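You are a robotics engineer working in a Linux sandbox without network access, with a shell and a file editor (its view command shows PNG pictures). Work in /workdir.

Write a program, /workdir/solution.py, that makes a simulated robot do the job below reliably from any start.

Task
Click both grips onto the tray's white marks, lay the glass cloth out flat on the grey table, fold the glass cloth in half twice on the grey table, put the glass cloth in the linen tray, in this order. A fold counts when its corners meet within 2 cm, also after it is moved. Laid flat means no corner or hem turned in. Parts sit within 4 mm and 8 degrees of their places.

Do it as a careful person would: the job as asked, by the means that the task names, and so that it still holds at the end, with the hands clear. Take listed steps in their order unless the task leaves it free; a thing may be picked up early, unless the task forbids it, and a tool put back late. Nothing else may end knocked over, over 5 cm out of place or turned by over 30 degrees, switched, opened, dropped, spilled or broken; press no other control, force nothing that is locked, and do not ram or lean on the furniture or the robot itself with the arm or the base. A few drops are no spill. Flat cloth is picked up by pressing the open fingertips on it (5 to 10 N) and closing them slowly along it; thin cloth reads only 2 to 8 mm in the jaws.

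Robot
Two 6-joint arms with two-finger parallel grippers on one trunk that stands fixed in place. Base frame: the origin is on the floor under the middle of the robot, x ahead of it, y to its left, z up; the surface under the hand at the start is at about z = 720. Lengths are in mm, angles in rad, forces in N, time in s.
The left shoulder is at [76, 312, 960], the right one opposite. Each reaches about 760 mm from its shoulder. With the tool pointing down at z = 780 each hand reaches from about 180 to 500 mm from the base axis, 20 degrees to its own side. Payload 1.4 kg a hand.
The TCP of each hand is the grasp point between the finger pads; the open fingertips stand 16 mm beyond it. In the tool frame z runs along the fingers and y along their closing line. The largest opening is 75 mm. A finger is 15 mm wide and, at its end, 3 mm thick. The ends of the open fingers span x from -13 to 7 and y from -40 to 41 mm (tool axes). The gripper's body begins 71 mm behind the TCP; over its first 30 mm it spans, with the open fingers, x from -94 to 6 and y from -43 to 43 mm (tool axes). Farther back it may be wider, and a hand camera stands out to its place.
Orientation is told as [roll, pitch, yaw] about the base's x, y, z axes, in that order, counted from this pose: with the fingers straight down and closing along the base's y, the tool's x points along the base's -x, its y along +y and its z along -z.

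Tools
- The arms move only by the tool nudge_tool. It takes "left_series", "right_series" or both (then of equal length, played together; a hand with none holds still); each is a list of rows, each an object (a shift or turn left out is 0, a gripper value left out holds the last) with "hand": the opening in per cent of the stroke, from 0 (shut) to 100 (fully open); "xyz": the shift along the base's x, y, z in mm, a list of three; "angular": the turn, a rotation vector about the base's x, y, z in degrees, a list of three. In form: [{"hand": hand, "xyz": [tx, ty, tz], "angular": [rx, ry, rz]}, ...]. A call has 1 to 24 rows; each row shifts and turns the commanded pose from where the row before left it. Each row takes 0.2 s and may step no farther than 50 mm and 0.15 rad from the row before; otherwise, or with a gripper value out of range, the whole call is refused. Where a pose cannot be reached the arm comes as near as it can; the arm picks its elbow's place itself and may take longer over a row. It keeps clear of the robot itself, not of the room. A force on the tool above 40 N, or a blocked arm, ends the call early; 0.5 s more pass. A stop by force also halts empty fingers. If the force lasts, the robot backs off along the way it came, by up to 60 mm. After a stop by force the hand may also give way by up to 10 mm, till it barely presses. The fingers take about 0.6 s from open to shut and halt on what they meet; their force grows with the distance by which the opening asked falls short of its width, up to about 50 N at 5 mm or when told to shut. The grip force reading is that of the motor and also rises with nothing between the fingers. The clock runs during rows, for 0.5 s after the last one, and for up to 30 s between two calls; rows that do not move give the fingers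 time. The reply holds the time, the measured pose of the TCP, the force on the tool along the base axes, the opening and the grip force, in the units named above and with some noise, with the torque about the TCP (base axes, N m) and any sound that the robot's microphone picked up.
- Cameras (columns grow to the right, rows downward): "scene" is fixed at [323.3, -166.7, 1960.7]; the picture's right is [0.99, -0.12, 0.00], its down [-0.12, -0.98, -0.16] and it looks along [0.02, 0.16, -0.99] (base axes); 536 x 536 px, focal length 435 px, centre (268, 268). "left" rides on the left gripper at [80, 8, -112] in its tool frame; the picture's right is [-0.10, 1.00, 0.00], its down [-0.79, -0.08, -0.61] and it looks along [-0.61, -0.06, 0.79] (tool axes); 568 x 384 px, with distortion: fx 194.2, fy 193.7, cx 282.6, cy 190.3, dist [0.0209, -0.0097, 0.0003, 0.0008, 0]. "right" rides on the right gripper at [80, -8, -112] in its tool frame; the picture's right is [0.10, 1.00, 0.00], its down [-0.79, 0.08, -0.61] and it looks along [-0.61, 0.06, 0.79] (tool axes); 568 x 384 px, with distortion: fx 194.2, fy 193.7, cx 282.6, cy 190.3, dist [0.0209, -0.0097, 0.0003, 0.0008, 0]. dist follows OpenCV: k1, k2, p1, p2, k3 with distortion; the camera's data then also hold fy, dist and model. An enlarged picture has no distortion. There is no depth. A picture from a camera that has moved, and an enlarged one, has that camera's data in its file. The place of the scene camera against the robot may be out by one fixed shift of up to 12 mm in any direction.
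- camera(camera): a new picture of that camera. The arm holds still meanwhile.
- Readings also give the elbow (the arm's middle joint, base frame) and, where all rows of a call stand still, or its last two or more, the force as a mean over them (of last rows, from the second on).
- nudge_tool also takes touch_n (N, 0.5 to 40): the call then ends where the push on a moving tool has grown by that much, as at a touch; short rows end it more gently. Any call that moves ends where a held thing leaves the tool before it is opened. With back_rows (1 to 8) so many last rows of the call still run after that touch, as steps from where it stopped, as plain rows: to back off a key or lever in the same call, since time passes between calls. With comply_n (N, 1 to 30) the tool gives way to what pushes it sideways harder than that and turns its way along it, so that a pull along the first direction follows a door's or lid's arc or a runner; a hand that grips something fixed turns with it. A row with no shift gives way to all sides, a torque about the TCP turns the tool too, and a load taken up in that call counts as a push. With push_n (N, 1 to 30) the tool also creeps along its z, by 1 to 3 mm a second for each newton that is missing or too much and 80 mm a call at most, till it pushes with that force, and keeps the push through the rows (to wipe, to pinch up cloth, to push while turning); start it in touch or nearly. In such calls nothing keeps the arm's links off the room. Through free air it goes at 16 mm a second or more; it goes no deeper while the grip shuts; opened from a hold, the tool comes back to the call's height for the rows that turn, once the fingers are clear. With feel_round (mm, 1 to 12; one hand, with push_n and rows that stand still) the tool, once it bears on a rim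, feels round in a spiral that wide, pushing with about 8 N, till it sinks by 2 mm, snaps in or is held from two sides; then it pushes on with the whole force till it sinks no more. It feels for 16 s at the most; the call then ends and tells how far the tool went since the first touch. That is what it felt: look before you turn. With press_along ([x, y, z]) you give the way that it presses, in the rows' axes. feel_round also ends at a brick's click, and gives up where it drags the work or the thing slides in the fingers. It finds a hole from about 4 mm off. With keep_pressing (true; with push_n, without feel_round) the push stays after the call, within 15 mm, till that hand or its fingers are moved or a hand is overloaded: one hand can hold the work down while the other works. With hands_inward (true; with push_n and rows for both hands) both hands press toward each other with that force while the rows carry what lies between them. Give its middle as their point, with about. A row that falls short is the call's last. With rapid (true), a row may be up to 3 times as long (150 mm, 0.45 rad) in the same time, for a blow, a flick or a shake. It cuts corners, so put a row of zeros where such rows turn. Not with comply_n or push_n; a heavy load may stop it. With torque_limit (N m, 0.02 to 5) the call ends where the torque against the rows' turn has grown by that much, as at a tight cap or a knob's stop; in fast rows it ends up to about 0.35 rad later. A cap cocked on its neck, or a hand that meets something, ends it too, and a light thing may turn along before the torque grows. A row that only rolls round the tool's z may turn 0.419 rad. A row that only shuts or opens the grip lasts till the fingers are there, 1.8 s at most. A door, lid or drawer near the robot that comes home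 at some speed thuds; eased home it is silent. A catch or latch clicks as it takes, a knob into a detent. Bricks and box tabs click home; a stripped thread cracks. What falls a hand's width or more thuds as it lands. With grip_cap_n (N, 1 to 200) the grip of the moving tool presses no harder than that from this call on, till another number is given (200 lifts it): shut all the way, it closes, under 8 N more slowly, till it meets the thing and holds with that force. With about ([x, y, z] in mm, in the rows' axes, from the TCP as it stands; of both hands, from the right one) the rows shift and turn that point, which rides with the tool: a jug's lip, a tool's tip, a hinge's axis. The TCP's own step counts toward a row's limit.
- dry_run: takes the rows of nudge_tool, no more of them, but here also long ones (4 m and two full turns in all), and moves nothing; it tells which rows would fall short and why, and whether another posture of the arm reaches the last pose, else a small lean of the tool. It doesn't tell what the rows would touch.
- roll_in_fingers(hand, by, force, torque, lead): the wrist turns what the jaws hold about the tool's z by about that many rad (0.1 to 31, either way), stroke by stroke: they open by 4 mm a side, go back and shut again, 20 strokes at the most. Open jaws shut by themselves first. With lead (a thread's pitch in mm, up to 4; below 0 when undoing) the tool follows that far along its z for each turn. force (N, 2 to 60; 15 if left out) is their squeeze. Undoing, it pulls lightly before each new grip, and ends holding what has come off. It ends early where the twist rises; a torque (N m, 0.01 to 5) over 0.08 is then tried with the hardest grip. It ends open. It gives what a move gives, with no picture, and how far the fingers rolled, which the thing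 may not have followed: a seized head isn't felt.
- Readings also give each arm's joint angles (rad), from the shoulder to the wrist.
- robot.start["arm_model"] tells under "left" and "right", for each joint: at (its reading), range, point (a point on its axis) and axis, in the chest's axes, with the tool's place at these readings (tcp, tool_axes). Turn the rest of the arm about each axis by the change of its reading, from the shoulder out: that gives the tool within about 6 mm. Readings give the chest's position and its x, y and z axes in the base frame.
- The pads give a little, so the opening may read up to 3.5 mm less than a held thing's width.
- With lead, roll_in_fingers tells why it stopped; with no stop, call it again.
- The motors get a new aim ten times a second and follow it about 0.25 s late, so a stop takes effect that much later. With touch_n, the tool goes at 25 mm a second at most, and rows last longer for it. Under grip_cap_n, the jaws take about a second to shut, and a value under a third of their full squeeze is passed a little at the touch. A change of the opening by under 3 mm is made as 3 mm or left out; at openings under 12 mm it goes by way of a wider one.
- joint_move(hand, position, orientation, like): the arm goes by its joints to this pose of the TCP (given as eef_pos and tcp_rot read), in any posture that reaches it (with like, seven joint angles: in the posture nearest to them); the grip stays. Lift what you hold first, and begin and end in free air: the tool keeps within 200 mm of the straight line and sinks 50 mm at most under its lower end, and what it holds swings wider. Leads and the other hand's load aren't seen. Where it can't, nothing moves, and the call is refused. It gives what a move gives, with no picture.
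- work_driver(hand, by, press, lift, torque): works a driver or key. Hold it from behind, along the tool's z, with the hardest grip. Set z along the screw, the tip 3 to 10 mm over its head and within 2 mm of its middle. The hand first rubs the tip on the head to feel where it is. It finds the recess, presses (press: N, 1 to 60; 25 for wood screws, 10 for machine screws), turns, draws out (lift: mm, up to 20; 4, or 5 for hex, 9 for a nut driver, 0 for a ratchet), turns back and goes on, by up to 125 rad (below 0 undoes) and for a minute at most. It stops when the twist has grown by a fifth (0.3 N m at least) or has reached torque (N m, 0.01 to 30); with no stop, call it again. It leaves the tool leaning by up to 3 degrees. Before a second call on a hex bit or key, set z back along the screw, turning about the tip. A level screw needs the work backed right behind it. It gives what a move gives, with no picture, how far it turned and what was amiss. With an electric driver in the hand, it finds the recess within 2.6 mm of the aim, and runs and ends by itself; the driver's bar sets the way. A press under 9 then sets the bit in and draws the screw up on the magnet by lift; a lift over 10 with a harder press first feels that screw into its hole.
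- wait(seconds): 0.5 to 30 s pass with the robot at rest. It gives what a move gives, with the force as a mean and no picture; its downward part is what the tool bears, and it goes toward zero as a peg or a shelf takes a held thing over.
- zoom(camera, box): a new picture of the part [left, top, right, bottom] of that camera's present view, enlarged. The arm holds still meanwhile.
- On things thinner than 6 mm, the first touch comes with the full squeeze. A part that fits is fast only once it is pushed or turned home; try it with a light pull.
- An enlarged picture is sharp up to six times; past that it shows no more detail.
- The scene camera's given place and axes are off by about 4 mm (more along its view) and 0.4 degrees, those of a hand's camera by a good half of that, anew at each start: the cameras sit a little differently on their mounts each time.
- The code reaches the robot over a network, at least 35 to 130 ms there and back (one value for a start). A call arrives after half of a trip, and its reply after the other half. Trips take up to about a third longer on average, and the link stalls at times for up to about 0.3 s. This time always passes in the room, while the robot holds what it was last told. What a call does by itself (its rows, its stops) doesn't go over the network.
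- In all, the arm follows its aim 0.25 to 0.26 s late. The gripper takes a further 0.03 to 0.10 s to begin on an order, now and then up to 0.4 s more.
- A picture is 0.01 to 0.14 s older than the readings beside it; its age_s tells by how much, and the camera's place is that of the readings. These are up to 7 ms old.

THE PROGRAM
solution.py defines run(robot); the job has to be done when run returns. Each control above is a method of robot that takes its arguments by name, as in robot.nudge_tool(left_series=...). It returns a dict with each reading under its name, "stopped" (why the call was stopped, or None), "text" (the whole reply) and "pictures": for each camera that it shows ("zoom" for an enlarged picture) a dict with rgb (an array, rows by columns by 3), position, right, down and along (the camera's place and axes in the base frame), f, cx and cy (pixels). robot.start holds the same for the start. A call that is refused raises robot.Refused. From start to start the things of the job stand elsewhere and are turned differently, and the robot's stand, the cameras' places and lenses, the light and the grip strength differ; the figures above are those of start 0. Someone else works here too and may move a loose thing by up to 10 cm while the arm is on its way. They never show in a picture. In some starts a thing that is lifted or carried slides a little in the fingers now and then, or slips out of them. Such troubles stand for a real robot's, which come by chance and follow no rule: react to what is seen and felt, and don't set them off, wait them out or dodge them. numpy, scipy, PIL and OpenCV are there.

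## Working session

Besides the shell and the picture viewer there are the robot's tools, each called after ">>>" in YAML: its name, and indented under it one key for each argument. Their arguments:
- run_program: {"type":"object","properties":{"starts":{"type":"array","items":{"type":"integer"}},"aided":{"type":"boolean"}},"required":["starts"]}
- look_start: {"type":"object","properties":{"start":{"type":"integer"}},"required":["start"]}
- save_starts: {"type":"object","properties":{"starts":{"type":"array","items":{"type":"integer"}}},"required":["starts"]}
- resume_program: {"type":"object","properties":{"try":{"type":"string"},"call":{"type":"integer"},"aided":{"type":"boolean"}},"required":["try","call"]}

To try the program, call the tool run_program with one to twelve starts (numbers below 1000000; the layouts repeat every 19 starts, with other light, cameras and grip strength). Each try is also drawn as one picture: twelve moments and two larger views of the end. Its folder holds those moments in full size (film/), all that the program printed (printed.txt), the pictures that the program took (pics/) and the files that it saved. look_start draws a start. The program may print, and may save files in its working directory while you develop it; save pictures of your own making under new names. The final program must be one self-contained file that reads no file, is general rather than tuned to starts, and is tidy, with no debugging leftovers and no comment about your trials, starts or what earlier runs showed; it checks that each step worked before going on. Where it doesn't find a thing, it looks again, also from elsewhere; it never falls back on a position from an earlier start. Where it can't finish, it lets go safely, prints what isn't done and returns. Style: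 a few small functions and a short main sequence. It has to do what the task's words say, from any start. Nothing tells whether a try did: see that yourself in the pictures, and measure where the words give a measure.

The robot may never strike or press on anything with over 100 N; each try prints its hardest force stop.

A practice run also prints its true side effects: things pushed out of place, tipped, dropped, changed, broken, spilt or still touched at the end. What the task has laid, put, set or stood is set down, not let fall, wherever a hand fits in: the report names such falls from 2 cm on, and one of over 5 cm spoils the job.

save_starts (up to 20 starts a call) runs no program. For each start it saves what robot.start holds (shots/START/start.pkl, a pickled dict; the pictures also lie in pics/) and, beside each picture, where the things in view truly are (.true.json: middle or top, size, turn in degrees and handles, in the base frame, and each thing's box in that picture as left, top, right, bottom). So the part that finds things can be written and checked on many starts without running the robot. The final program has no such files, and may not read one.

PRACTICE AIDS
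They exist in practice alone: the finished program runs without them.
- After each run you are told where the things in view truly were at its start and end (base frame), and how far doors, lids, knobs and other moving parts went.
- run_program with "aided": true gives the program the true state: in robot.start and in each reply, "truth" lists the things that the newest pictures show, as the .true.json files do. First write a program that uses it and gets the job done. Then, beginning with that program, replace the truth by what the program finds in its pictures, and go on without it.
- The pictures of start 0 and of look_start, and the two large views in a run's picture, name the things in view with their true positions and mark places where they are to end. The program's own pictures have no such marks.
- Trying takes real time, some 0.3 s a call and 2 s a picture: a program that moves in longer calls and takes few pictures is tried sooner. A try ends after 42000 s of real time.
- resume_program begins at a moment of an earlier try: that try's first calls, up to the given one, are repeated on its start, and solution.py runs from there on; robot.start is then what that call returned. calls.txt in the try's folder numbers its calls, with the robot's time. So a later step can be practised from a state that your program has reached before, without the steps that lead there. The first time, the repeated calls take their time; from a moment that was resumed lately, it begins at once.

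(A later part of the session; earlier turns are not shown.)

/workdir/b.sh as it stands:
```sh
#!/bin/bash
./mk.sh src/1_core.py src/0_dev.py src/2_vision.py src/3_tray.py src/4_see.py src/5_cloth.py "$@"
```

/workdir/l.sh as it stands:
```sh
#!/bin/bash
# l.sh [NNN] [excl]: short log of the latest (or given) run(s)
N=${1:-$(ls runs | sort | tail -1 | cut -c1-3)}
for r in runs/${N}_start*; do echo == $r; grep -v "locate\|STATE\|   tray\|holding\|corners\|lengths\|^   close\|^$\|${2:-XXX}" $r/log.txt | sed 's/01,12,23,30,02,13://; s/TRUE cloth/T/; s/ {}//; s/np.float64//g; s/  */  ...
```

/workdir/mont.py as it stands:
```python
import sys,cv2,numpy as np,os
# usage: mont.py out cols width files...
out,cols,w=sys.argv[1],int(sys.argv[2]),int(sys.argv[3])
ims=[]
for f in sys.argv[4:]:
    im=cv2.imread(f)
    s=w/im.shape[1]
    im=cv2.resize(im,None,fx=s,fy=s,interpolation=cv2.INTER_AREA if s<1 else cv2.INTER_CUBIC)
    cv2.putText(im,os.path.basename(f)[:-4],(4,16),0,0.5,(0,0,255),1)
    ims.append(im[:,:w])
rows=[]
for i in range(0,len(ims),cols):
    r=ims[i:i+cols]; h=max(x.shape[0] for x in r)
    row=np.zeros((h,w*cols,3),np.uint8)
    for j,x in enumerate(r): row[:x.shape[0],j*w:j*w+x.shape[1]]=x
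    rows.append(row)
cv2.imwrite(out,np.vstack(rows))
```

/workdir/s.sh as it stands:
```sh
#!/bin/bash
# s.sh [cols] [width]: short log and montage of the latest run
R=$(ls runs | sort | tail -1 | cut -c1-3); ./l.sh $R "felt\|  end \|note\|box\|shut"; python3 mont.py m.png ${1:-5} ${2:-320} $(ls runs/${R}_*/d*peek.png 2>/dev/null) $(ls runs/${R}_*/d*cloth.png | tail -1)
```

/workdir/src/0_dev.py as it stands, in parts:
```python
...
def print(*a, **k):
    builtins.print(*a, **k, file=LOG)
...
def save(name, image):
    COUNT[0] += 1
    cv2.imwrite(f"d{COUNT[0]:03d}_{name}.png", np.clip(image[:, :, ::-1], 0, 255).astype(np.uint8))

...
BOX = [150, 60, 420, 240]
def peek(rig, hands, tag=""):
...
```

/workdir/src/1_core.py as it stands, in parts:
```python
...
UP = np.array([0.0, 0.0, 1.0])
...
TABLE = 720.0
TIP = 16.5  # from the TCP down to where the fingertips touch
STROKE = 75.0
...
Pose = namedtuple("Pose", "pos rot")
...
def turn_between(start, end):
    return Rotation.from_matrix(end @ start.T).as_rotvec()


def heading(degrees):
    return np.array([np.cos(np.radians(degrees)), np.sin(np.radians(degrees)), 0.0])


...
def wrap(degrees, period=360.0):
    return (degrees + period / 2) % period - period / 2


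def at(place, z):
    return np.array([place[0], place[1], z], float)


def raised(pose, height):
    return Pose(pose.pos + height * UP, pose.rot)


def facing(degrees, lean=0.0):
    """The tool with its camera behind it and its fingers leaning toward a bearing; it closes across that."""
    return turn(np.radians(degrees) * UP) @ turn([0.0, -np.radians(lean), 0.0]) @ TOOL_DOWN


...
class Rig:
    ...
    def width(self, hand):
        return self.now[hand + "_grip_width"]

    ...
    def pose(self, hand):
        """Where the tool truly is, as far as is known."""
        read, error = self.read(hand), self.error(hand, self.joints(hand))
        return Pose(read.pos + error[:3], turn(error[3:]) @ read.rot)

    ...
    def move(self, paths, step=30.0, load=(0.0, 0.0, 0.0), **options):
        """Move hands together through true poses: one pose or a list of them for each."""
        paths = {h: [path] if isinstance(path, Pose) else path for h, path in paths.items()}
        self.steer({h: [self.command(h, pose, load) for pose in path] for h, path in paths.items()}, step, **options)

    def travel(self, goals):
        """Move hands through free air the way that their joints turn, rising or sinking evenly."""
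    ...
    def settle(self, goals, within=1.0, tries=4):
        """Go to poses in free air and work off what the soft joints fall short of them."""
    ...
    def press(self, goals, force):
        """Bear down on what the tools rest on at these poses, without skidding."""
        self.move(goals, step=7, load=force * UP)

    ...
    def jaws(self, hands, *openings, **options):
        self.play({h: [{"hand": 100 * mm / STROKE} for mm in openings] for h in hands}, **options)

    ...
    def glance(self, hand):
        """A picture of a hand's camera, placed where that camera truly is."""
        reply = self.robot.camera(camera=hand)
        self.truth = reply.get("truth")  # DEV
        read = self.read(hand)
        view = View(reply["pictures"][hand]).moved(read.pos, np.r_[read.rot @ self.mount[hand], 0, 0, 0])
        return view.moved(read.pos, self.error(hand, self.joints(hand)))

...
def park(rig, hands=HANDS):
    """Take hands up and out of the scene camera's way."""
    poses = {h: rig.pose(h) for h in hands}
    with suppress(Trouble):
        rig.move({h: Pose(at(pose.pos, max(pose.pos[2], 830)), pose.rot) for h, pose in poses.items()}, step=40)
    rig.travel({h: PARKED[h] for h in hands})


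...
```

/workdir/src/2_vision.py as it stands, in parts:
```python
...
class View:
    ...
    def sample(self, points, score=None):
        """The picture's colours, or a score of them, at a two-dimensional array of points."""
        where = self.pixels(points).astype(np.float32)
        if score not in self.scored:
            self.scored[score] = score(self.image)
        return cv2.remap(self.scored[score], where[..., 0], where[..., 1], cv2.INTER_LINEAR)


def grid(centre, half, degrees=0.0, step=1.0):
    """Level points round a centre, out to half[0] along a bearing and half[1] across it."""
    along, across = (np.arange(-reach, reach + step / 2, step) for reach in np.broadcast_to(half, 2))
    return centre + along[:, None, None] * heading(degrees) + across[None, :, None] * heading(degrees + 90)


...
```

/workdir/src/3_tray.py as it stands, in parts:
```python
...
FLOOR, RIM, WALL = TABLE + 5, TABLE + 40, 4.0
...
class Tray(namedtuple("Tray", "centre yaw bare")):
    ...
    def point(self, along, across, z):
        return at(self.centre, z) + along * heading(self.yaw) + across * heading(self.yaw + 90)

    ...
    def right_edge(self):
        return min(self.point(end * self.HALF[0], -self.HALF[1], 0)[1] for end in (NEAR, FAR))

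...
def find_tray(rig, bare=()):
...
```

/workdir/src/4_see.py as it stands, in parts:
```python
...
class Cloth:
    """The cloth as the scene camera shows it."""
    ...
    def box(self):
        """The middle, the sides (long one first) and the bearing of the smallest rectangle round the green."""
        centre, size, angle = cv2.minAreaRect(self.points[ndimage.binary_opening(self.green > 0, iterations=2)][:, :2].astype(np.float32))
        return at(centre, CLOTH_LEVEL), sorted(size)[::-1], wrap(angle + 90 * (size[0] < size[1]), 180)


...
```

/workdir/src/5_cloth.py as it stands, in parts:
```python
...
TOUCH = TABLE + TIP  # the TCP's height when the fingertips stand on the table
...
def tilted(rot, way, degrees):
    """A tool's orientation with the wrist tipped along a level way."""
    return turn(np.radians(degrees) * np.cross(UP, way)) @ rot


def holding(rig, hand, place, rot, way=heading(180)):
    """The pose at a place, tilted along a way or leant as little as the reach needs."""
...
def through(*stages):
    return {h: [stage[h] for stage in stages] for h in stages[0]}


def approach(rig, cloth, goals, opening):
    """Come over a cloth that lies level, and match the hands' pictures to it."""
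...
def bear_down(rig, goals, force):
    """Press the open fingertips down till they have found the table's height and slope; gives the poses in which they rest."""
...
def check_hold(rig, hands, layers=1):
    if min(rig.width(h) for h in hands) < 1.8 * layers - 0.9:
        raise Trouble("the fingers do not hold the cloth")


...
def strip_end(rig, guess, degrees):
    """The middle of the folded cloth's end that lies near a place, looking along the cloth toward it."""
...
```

```bash
cd /workdir && ./s.sh 4 380
```

```text
== runs/131_start41
 T [[338, 91, 723], [342, 89, 721], [351, 84, 726], [345, 87, 724]] 0.26 740.0 [ 4.9 11.4 7. 8.1 15.1 4.7]
 shift 65.44115648045084
 peek slid [[422, 17, 740]] c0 [339 45 723] 0-3 [-7 4 -1] 1-2 [-8 6 -5] 0-1 [-4 2 2] 3-2 [-5 4 -2]
 peek arched [[421, 14, 739]] c0 [352 43 723] 0-3 [-7 5 -1] 1-2 [-8 5 -5] 0-1 [-4 2 2] 3-2 [-5 2 -2]
 peek before [[423, 95, 755]] c0 [352 43 723] 0-3 [-7 5 -1] 1-2 [-8 5 -5] 0-1 [-4 2 2] 3-2 [-5 2 -2]
 peek under [[422, 43, 752]] c0 [353 43 723] 0-3 [-6 4 -1] 1-2 [-8 5 -5] 0-1 [-3 2 2] 3-2 [-5 3 -2]
 peek free 4.2 [[424, 53, 749]] c0 [346 45 723] 0-3 [-4 4 -2] 1-2 [-9 4 -6] 0-1 [2 4 2] 3-2 [-3 4 -2]
 peek hang [[571, 304, 1015]] c0 [537 228 986] 0-3 [-19 13 -12] 1-2 [ -3 -11 -228] 0-1 [-44 16 206] 3-2 [-28 -8 -10]
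 peek 70 [[390, 311, 809]] c0 [371 311 763] 0-3 [-25 87 -18] 1-2 [ 80 16 -61] 0-1 [-106 64 37] 3-2 [-1 -7 -6]
 peek low [[353, 312, 761]] c0 [354 322 727] 0-3 [-2 95 -5] 1-2 [121 15 -12] 0-1 [-123 75 1] 3-2 [ 0 -5 -6]
 peek open [[334, 312, 757]] c0 [354 321 726] 0-3 [-1 94 0] 1-2 [121 14 -2] 0-1 [-123 74 0] 3-2 [-1 -6 -2]
 T [[354, 321, 726], [477, 247, 726], [356, 233, 728], [355, 227, 726]] 0.23 767.0 [143.5 121.8 6.4 94. 88. 123.6]
```

View /workdir/m.png

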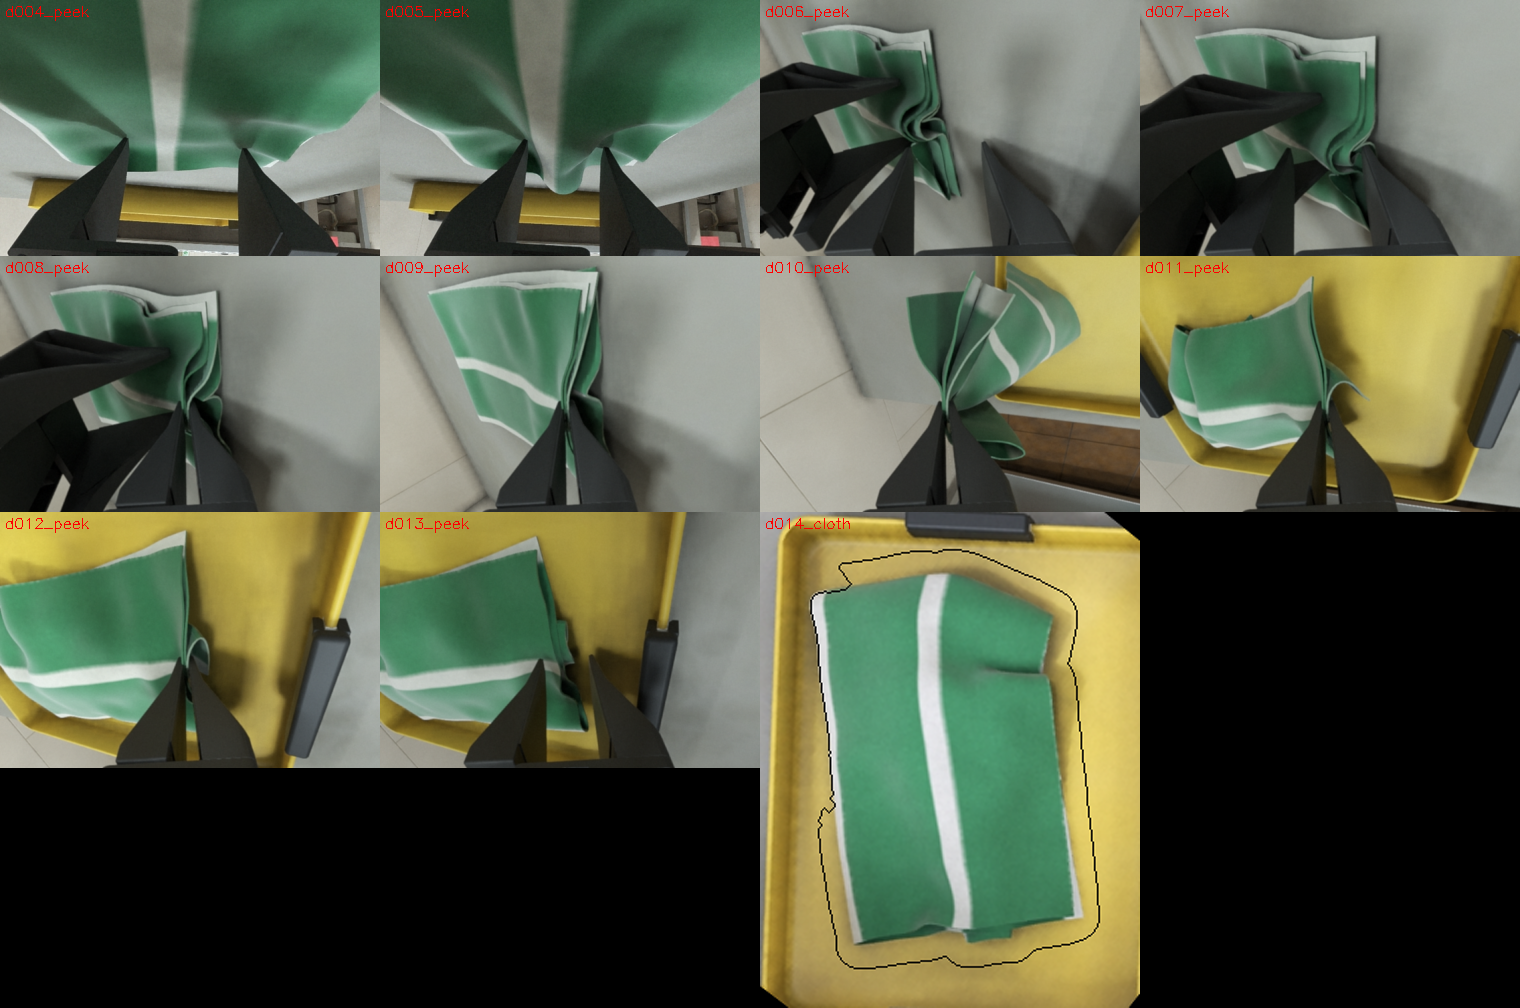

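```bash
cd /workdir
sed -n 1,124p src/2_vision.py | grep -n "def \|^class" ; sed -n '/^def grid/,/^def /p;/def sample/,/def moved/p;/^def greenness/,/^def borders/p' src/2_vision.py
cat > dev/c5.py <<'E'
BOX[:] = [130, 40, 440, 260]
def wedge(place, degrees, tilt, opening):
    rot = tilted(facing(degrees, 0), heading(degrees + 90), tilt)
    return {"left": Pose(place - TIP * rot[:, 2] - (opening / 2 + 3) * rot[:, 1], rot)}

def arch(rig, back=55, opening=46, tilt=52):
    tray, cloth = find_tray(rig), Cloth(rig)
    centre, size, line = cloth.box()
    line = wrap(line - 90, 180)
    way, across = heading(line + 90), heading(line)
    end = strip_end(rig, centre + size[0] / 2 * way, line + 90) - 10 * across
    goals = {"right": Pose(at(end - back * way, TOUCH + 4), facing(line + 90, 35))}
    approach(rig, cloth, goals, STROKE)
    goals = bear_down(rig, goals, 10)
    shift = max(0, end[1] + 215 - tray.right_edge())
    goals = {"right": Pose(goals["right"].pos - shift * way, goals["right"].rot)}
    rig.move(goals, step=15, load=9 * UP)
    end = rig.pose("right").pos + back * way
    def scoop(inside, aside, opening, z):
        return wedge(at(end - inside * way + aside * across, TABLE + z), line, tilt, opening)
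    rig.jaws(["left"], opening)
    rig.travel(scoop(-60, 60, opening, 90))
    rig.settle(scoop(-30, 60, opening, 8))
    rig.press(scoop(-30, 60, opening, 0), 4)
    print("   rests", rig.pose("left").pos - scoop(-30, 60, opening, 0)["left"].pos, np.degrees(turn_between(scoop(-30, 60, opening, 0)["left"].rot, rig.pose("left").rot)))
    for narrow in (75, 62, 54, 46):
        rig.jaws(["right"], narrow + 4, narrow) if narrow < 75 else None
        view = rig.glance("left")
        save("peek", view.image)
        save("peek", view.sample(grid(at(end, TABLE), (50, 100), line + 90, 0.5)))
    peek(rig, ["right"], "arched")
    rig.jaws(["right"], 55, 65, 75)
    park(rig)
E
./x4.py c5 "lambda rig: arch(rig)" 110_start41:7 110_start44:8 110_start43:6
```

```text
4:class View:
7:    def __init__(self, picture):
23:    def moved(self, pivot, change):
29:    def pixels(self, points):
33:    def sample(self, points, score=None):
41:def grid(centre, half, degrees=0.0, step=1.0):
47:def greenness(image):
51:def lightness(image):
55:def saturation(image):
59:def yellow_hue(image):
64:def tray_colour(image):
71:def yellowness(image):
76:def darkness(image):
80:def biggest(mask):
85:def borders(score):
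95:def clear_of_fingers(view, pose, width, places):
103:def drawn(view, points, tangents):
110:def align(places, normals, draw, prior, blur=1.0):
    def sample(self, points, score=None):
        """The picture's colours, or a score of them, at a two-dimensional array of points."""
        where = self.pixels(points).astype(np.float32)
        if score not in self.scored:
            self.scored[score] = score(self.image)
        return cv2.remap(self.scored[score], where[..., 0], where[..., 1], cv2.INTER_LINEAR)


def grid(centre, half, degrees=0.0, step=1.0):
def grid(centre, half, degrees=0.0, step=1.0):
    """Level points round a centre, out to half[0] along a bearing and half[1] across it."""
    """Level points round a centre, out to half[0] along a bearing and half[1] across it."""
    along, across = (np.arange(-reach, reach + step / 2, step) for reach in np.broadcast_to(half, 2))
    along, across = (np.arange(-reach, reach + step / 2, step) for reach in np.broadcast_to(half, 2))
    return centre + along[:, None, None] * heading(degrees) + across[None, :, None] * heading(degrees + 90)
    return centre + along[:, None, None] * heading(degrees) + across[None, :, None] * heading(degrees + 90)




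def greenness(image):
def greenness(image):
def greenness(image):
    return (image[..., 1] - image[..., 0]) / (image[..., 1] + image[..., 0] + 20) - 0.09
    return (image[..., 1] - image[..., 0]) / (image[..., 1] + image[..., 0] + 20) - 0.09




def lightness(image):
def lightness(image):
    return image.mean(-1)
    return image.mean(-1)




def saturation(image):
def saturation(image):
    return (image[..., 1] - image[..., 2]) / (image[..., 1] + image[..., 2] + 20)
    return (image[..., 1] - image[..., 2]) / (image[..., 1] + image[..., 2] + 20)




def yellow_hue(image):
def yellow_hue(image):
    red, green, blue = np.moveaxis(image, -1, 0)
    red, green, blue = np.moveaxis(image, -1, 0)
    return np.minimum(saturation(image) - 0.07, (0.4 * (green - blue) - np.abs(red - 1.08 * green)) / (green + 20))
    return np.minimum(saturation(image) - 0.07, (0.4 * (green - blue) - np.abs(red - 1.08 * green)) / (green + 20))




def tray_colour(image):
def tray_colour(image):
    colours = image[yellow_hue(image) > 0]
    colours = image[yellow_hue(image) > 0]
    if len(colours) < 500:
    if len(colours) < 500:
        raise Trouble("the tray is not in sight")
        raise Trouble("the tray is not in sight")
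    return np.median(colours[colours[:, 1] > 0.75 * np.percentile(colours[:, 1], 95)], axis=0)
    return np.median(colours[colours[:, 1] > 0.75 * np.percentile(colours[:, 1], 95)], axis=0)




def yellowness(image):
def yellowness(image):
    _, green, blue = tray_colour(image)
    _, green, blue = tray_colour(image)
    return np.minimum(2 * yellow_hue(image), 0.4 * ((image[..., 1] - image[..., 2]) / (green - blue) - 0.4))
    return np.minimum(2 * yellow_hue(image), 0.4 * ((image[..., 1] - image[..., 2]) / (green - blue) - 0.4))




def darkness(image):
def darkness(image):
    return np.minimum(0.58 - image[..., 1] / tray_colour(image)[1], 0.32 - saturation(image))
    return np.minimum(0.58 - image[..., 1] / tray_colour(image)[1], 0.32 - saturation(image))




def biggest(mask):
def biggest(mask):
    labels, count = ndimage.label(mask)
    labels, count = ndimage.label(mask)
    return labels == 1 + np.argmax(np.bincount(labels.ravel())[1:]) if count else mask
    return labels == 1 + np.argmax(np.bincount(labels.ravel())[1:]) if count else mask




def borders(score):
def borders(score):
    """Where a score changes sign: places as (column, row), and unit normals that point uphill."""
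    inside = score > 0
    rows, cols = np.nonzero(inside & ~ndimage.binary_erosion(inside, border_value=1))
    slopes = np.gradient(cv2.GaussianBlur(np.tanh(12 * score), (0, 0), 1.5))
    normals = np.c_[slopes[1][rows, cols], slopes[0][rows, cols]]
    normals /= norm(normals, axis=1, keepdims=True) + 1e-9
    return np.c_[cols, rows] - 0.45 * normals, normals


def clear_of_fingers(view, pose, width, places):
    """Which places of a hand's picture are neither at its margin nor at the gripper."""
    tip = view.pixels(pose.pos + TIP * pose.rot[:, 2])
    across, below = (places - tip).T
    inside = (places > 5).all(1) & (places < np.array(view.image.shape[1::-1]) - 6).all(1)
    return inside & ((below < -8) | (np.abs(across) > 0.72 * width + 20 + 1.05 * below))


def drawn(view, points, tangents):
    """An anticlockwise outline as a view shows it: places and inward normals."""
    places = view.pixels(points)
    along = view.pixels(points + tangents) - places
    return places, np.c_[along[:, 1], -along[:, 0]] / (norm(along, axis=1, keepdims=True) + 1e-9)


def align(places, normals, draw, prior, blur=1.0):
    """Fit draw(change) -> (places, normals) to seen borders: the change, its covariance, the number that fit."""
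    root = np.linalg.cholesky(prior)
    guess = np.zeros(len(root))
    for gate in (40, 28, 20, 14, 10, 7, 5, 4, 3, 2.5, 2, 2):
        model, front = draw(root @ guess)
        weight = 2.0 * gate + 4
        far, near = cKDTree(np.c_[model, weight * front]).query(np.c_[places, weight * normals])
        miss = ((places - model[near]) * front[near]).sum(1)
        trust = (far < 1.5 * gate + 4) / (1 + (2.5 * miss / gate) ** 2) ** 2 / (blur * (1.0 + gate)) ** 2
        slopes = np.array([((draw(root @ guess + 0.01 * way)[0] - model)[near] * front[near]).sum(1) * 100 for way in root.T])
        certainty = (slopes * trust) @ slopes.T + np.eye(len(root))
        guess += np.linalg.solve(certainty, (slopes * trust) @ miss - guess)
    return root @ guess, root @ np.linalg.solve(certainty, root.T), int(((np.abs(miss) < 1.5) & (far < 7)).sum())

110_start41 resume at ['432', '425.2', 's', 'nudge_tool']
110_start44 resume at ['511', '503.3', 's', 'nudge_tool']
110_start43 resume at ['350', '339.9', 's', 'nudge_tool']
built
```

>>> resume_program:
  try: "110_start41"
  call: 432
  aided: true

```text
start 41: the program ran to its end; ended at 461 s after 39 calls; force stops 0; side effects: none; picture: runs/132_start41/film.png
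truly, at the start (base frame, mm): linen tray middle [454.0, 299.0, 740.0], turned -93.0 degrees; tray grip middle [405.0, 321.0, 736.0], turned -93.0 degrees; tray grip middle [503.0, 276.0, 736.0], turned -93.0 degrees; glass cloth middle [489.0, -218.0, 738.0], its own corners [[434.0, -104.0, 721.0], [576.0, -128.0, 721.0], [482.0, -250.0, 743.0], [325.0, -310.0, 722.0]], 30% lying open; grey table top [597.0, -11.0, 720.0], turned -90.0 degrees; linen tray top [454.0, 299.0, 725.0], turned -3.0 degrees
truly, at the end (base frame, mm): linen tray middle [448.0, 301.0, 740.0], turned -92.0 degrees; tray grip middle [285.0, 307.0, 759.0], turned -92.0 degrees; tray grip middle [611.0, 295.0, 759.0], turned -93.0 degrees; glass cloth middle [422.0, -158.0, 723.0], its own corners [[328.0, -44.0, 723.0], [332.0, -46.0, 721.0], [340.0, -51.0, 727.0], [336.0, -47.0, 724.0]], 26% lying open; grey table top [597.0, -11.0, 720.0], turned -90.0 degrees; linen tray top [448.0, 301.0, 725.0], turned -2.0 degrees
```

```bash
cd /workdir && ./s.sh 4 400
```

```text
== runs/132_start41
 T [[338, 91, 723], [342, 89, 721], [351, 84, 726], [345, 87, 724]] 0.26 740.0 [ 4.9 11.4 7. 8.1 15.1 4.7]
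 rests [-0.7 1. -3.1] [1. 0.7 0.4]
 peek arched [[423, -69, 737]] c0 [356 -33 723] 0-3 [-7 4 -1] 1-2 [-8 6 -5] 0-1 [-4 2 2] 3-2 [-5 4 -2]
 T [[328, -44, 723], [332, -46, 721], [340, -51, 727], [336, -47, 724]] 0.26 739.0 [ 4.9 11.2 6.4 8.6 14.5 5.1]
```

View /workdir/m.png

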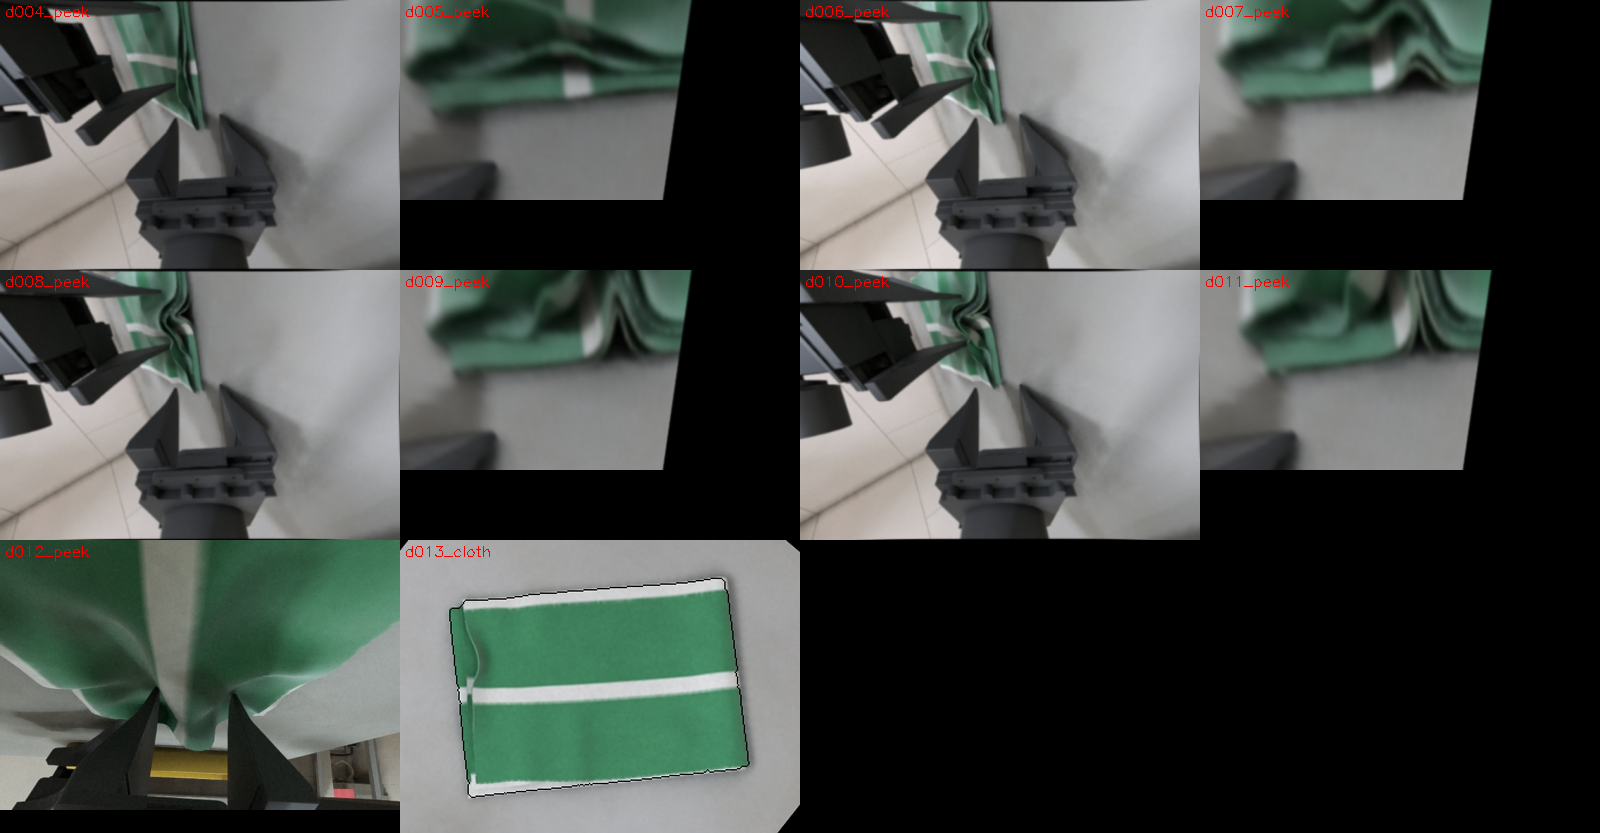

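```bash
cd /workdir
cat > dev/c6.py <<'E'
BOX[:] = [130, 40, 440, 260]
def wedge(place, degrees, tilt, opening):
    rot = tilted(facing(degrees, 0), heading(degrees + 90), tilt)
    return {"left": Pose(place - TIP * rot[:, 2] - (opening / 2 + 3) * rot[:, 1], rot)}

def slide(rig, cloth, goal):
    centre, size, line = cloth.box()
    line = wrap(line - 90, 180)
    start = holding(rig, "right", at(centre, TOUCH + 4), facing(line + 45, 10))
    approach(rig, cloth, {"right": start}, 20)
    rig.settle({"right": raised(start, 8)}, within=2, tries=2)
    rig.move({"right": raised(start, 1)}, step=8)
    rig.press({"right": start}, 6)
    rig.move({"right": holding(rig, "right", at(goal, TOUCH + 4), facing(45, 10))}, step=15, load=6 * UP)
    rig.move({"right": [raised(rig.pose("right"), height) for height in (0, 45)]}, step=12)
    park(rig, ["right"])

def lift(rig, back=45, wide=56, up=55, opening=50, depth=20, tilt=45, grip=78):
    tray = find_tray(rig)
    slide(rig, Cloth(rig), (420, tray.right_edge() - 123 - 150))
    cloth = Cloth(rig)
    centre, size, line = cloth.box()
    line = wrap(line - 90, 180)
    way, across = heading(line + 90), heading(line)
    end = strip_end(rig, centre + size[0] / 2 * way, line + 90)
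    crease = strip_end(rig, end - 115 * way + 76 * across, line)
    corner = end + ((crease - end) @ across) * across
    def scoop(inside, opening, z):
        return wedge(at(corner - (165 - grip) * across - inside * way, TABLE + z), line, tilt, opening)
    approach(rig, cloth, scoop(-40, opening, 0), opening)
    rig.move(scoop(-90, opening, 60))
    goals = {"right": Pose(at(corner - back * way - (wide / 2 - 8) * across, TOUCH + 2), tilted(facing(line + 90, 35), across, np.degrees(4.5 / wide)))}
    approach(rig, cloth, goals, wide)
    goals = bear_down(rig, goals, 12)
    peek(rig, ["right"], "pressed")
    with suppress(Trouble):
        rig.jaws(["right"], *np.arange(wide - 7, 12, -7))
    peek(rig, ["right"], "gathered")
    with suppress(Trouble):
        rig.jaws(["right"], 0)
    held = Pose(goals["right"].pos + up * UP, goals["right"].rot)
    rig.move({"right": held}, step=12)
    peek(rig, ["right"], f"lifted {rig.width('right')}")
    rig.settle(scoop(-35, opening, 6))
    peek(rig, ["left"], "before")
    rig.settle(scoop(depth, opening, 3), within=2)
    peek(rig, ["left"], "under")
    openings = np.linspace(opening, 12, 4)[1:]
    with suppress(Trouble):
        rig.move(through(*(scoop(depth, o, z) for o, z in zip(openings, (7, 10, 12)))), openings=openings)
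    rig.jaws(["left"], 0)
    rig.jaws(["right"], 20, 35)
    peek(rig, ["left"], f"shut {rig.width('left')}")
    rig.move({"right": Pose(held.pos - 30 * way + 45 * UP, held.rot)}, step=12)
    rig.travel({"right": Pose(np.array([340.0, -335.0, 1020.0]), facing(0, 28))})
    peek(rig, ["left"], f"free {rig.width('left')}")
    check_hold(rig, ["left"], 2)
    carry(rig, tray, line)

def carry(rig, tray, line):
    start, way = rig.pose("left").pos, heading(line + 90)

    def carried(place, degrees, tilt):
        ahead = heading(degrees + 90)
        return holding(rig, "left", place, tilted(facing(degrees, 0), ahead, tilt), ahead)

    def over(along, height, tilt):
        return carried(tray.point(along, -10, FLOOR + TIP + height), tray.yaw + 90, tilt)

    rig.move({"left": [carried(start - 35 * way + 100 * UP, line, 35), carried(at(start - 100 * way, TOUCH + 285), line, 25),
                       carried(at((start + tray.point(60, 0, 0)) / 2, TOUCH + 300), 45, 25), over(60, 295, 25), over(125, 275, 25)]}, step=20)
    peek(rig, ["left"], "hang")
    rig.move({"left": [over(120, 220, 20), over(75, 185, 15), over(-60, 70, 15)]}, step=15)
    peek(rig, ["left"], "70")
    rig.move({"left": [over(-90, 40, 15), over(-100, 18, 20)]}, step=12)
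    rig.move({"left": [over(-100 - o / 2, 18, 20) for o in (16, 30)]}, openings=(16, 30))
    peek(rig, ["left"], "open")
    rig.move({"left": [over(-130, 40, 15), over(-130, 90, 5)]}, step=15)
    park(rig)
E
./x4.py c6 "lambda rig: lift(rig)" 110_start41:7 110_start44:8 110_start43:6
```

```text
110_start41 resume at ['432', '425.2', 's', 'nudge_tool']
110_start44 resume at ['511', '503.3', 's', 'nudge_tool']
110_start43 resume at ['350', '339.9', 's', 'nudge_tool']
built
```

>>> resume_program:
  try: "110_start41"
  call: 432
  aided: true

```text
start 41: the program ran to its end; ended at 497 s after 74 calls; force stops 0; side effects: none; picture: runs/133_start41/film.png
truly, at the start (base frame, mm): linen tray middle [454.0, 299.0, 740.0], turned -93.0 degrees; tray grip middle [405.0, 321.0, 736.0], turned -93.0 degrees; tray grip middle [503.0, 276.0, 736.0], turned -93.0 degrees; glass cloth middle [489.0, -218.0, 738.0], its own corners [[434.0, -104.0, 721.0], [576.0, -128.0, 721.0], [482.0, -250.0, 743.0], [325.0, -310.0, 722.0]], 30% lying open; grey table top [597.0, -11.0, 720.0], turned -90.0 degrees; linen tray top [454.0, 299.0, 725.0], turned -3.0 degrees
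truly, at the end (base frame, mm): linen tray middle [448.0, 301.0, 740.0], turned -92.0 degrees; tray grip middle [285.0, 307.0, 759.0], turned -92.0 degrees; tray grip middle [611.0, 295.0, 759.0], turned -93.0 degrees; glass cloth middle [412.0, -87.0, 724.0], its own corners [[307.0, 13.0, 723.0], [311.0, 12.0, 721.0], [355.0, 41.0, 721.0], [330.0, 26.0, 721.0]], 27% lying open; grey table top [597.0, -11.0, 720.0], turned -90.0 degrees; linen tray top [448.0, 301.0, 725.0], turned -2.0 degrees
FAILED Trouble('the fingers do not hold the cloth')
```

```bash
cd /workdir && ./s.sh 4 380
```

```text
== runs/133_start41
 T [[338, 91, 723], [342, 89, 721], [351, 84, 726], [345, 87, 724]] 0.26 740.0 [ 4.9 11.4 7. 8.1 15.1 4.7]
 T [[333, 32, 723], [336, 30, 721], [345, 25, 726], [340, 27, 724]] 0.27 740.0 [ 4.1 11.4 5.7 8.7 14.2 5.8]
 peek pressed [[488, 13, 739]] c0 [333 32 723] 0-3 [-7 5 -1] 1-2 [-9 5 -5] 0-1 [-3 2 2] 3-2 [-5 2 -2]
 peek gathered [[496, 14, 736]] c0 [330 31 723] 0-3 [-7 4 -1] 1-2 [-14 2 -5] 0-1 [-4 2 2] 3-2 [-11 0 -2]
 peek lifted 2.6 [[487, 11, 790]] c0 [308 13 723] 0-3 [-23 -12 2] 1-2 [-44 -24 -1] 0-1 [-4 1 2] 3-2 [-25 -11 -1]
 peek before [[412, 81, 757]] c0 [308 13 723] 0-3 [-23 -12 2] 1-2 [-44 -24 -1] 0-1 [-4 1 2] 3-2 [-25 -11 -1]
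 peek under [[413, 26, 756]] c0 [308 13 723] 0-3 [-23 -12 2] 1-2 [-44 -24 -1] 0-1 [-4 1 2] 3-2 [-25 -11 -1]
 peek free 2.6 [[413, 37, 751]] c0 [308 13 723] 0-3 [-28 -15 -2] 1-2 [-47 -27 -22] 0-1 [-4 1 2] 3-2 [-23 -11 -18]
Traceback (most recent call last):
 File "solution.py", line 1364, in run
 TESTS(rig)
 ~~~~~^^^^^
 File "solution.py", line 1358, in <lambda>
 TESTS = lambda rig: lift(rig)
 ~~~~^^^^^
 File "solution.py", line 1333, in lift
 check_hold(rig, ["left"], 2)
 ~~~~~~~~~~^^^^^^^^^^^^^^^^^^
 File "solution.py", line 1010, in check_hold
 raise Trouble("the fingers do not hold the cloth")
<run_path>.Trouble: the fingers do not hold the cloth
 T [[307, 13, 723], [311, 12, 721], [355, 41, 721], [330, 26, 721]] 0.27 742.0 [ 4.6 52.7 29.2 26.5 55.6 23.6]
```

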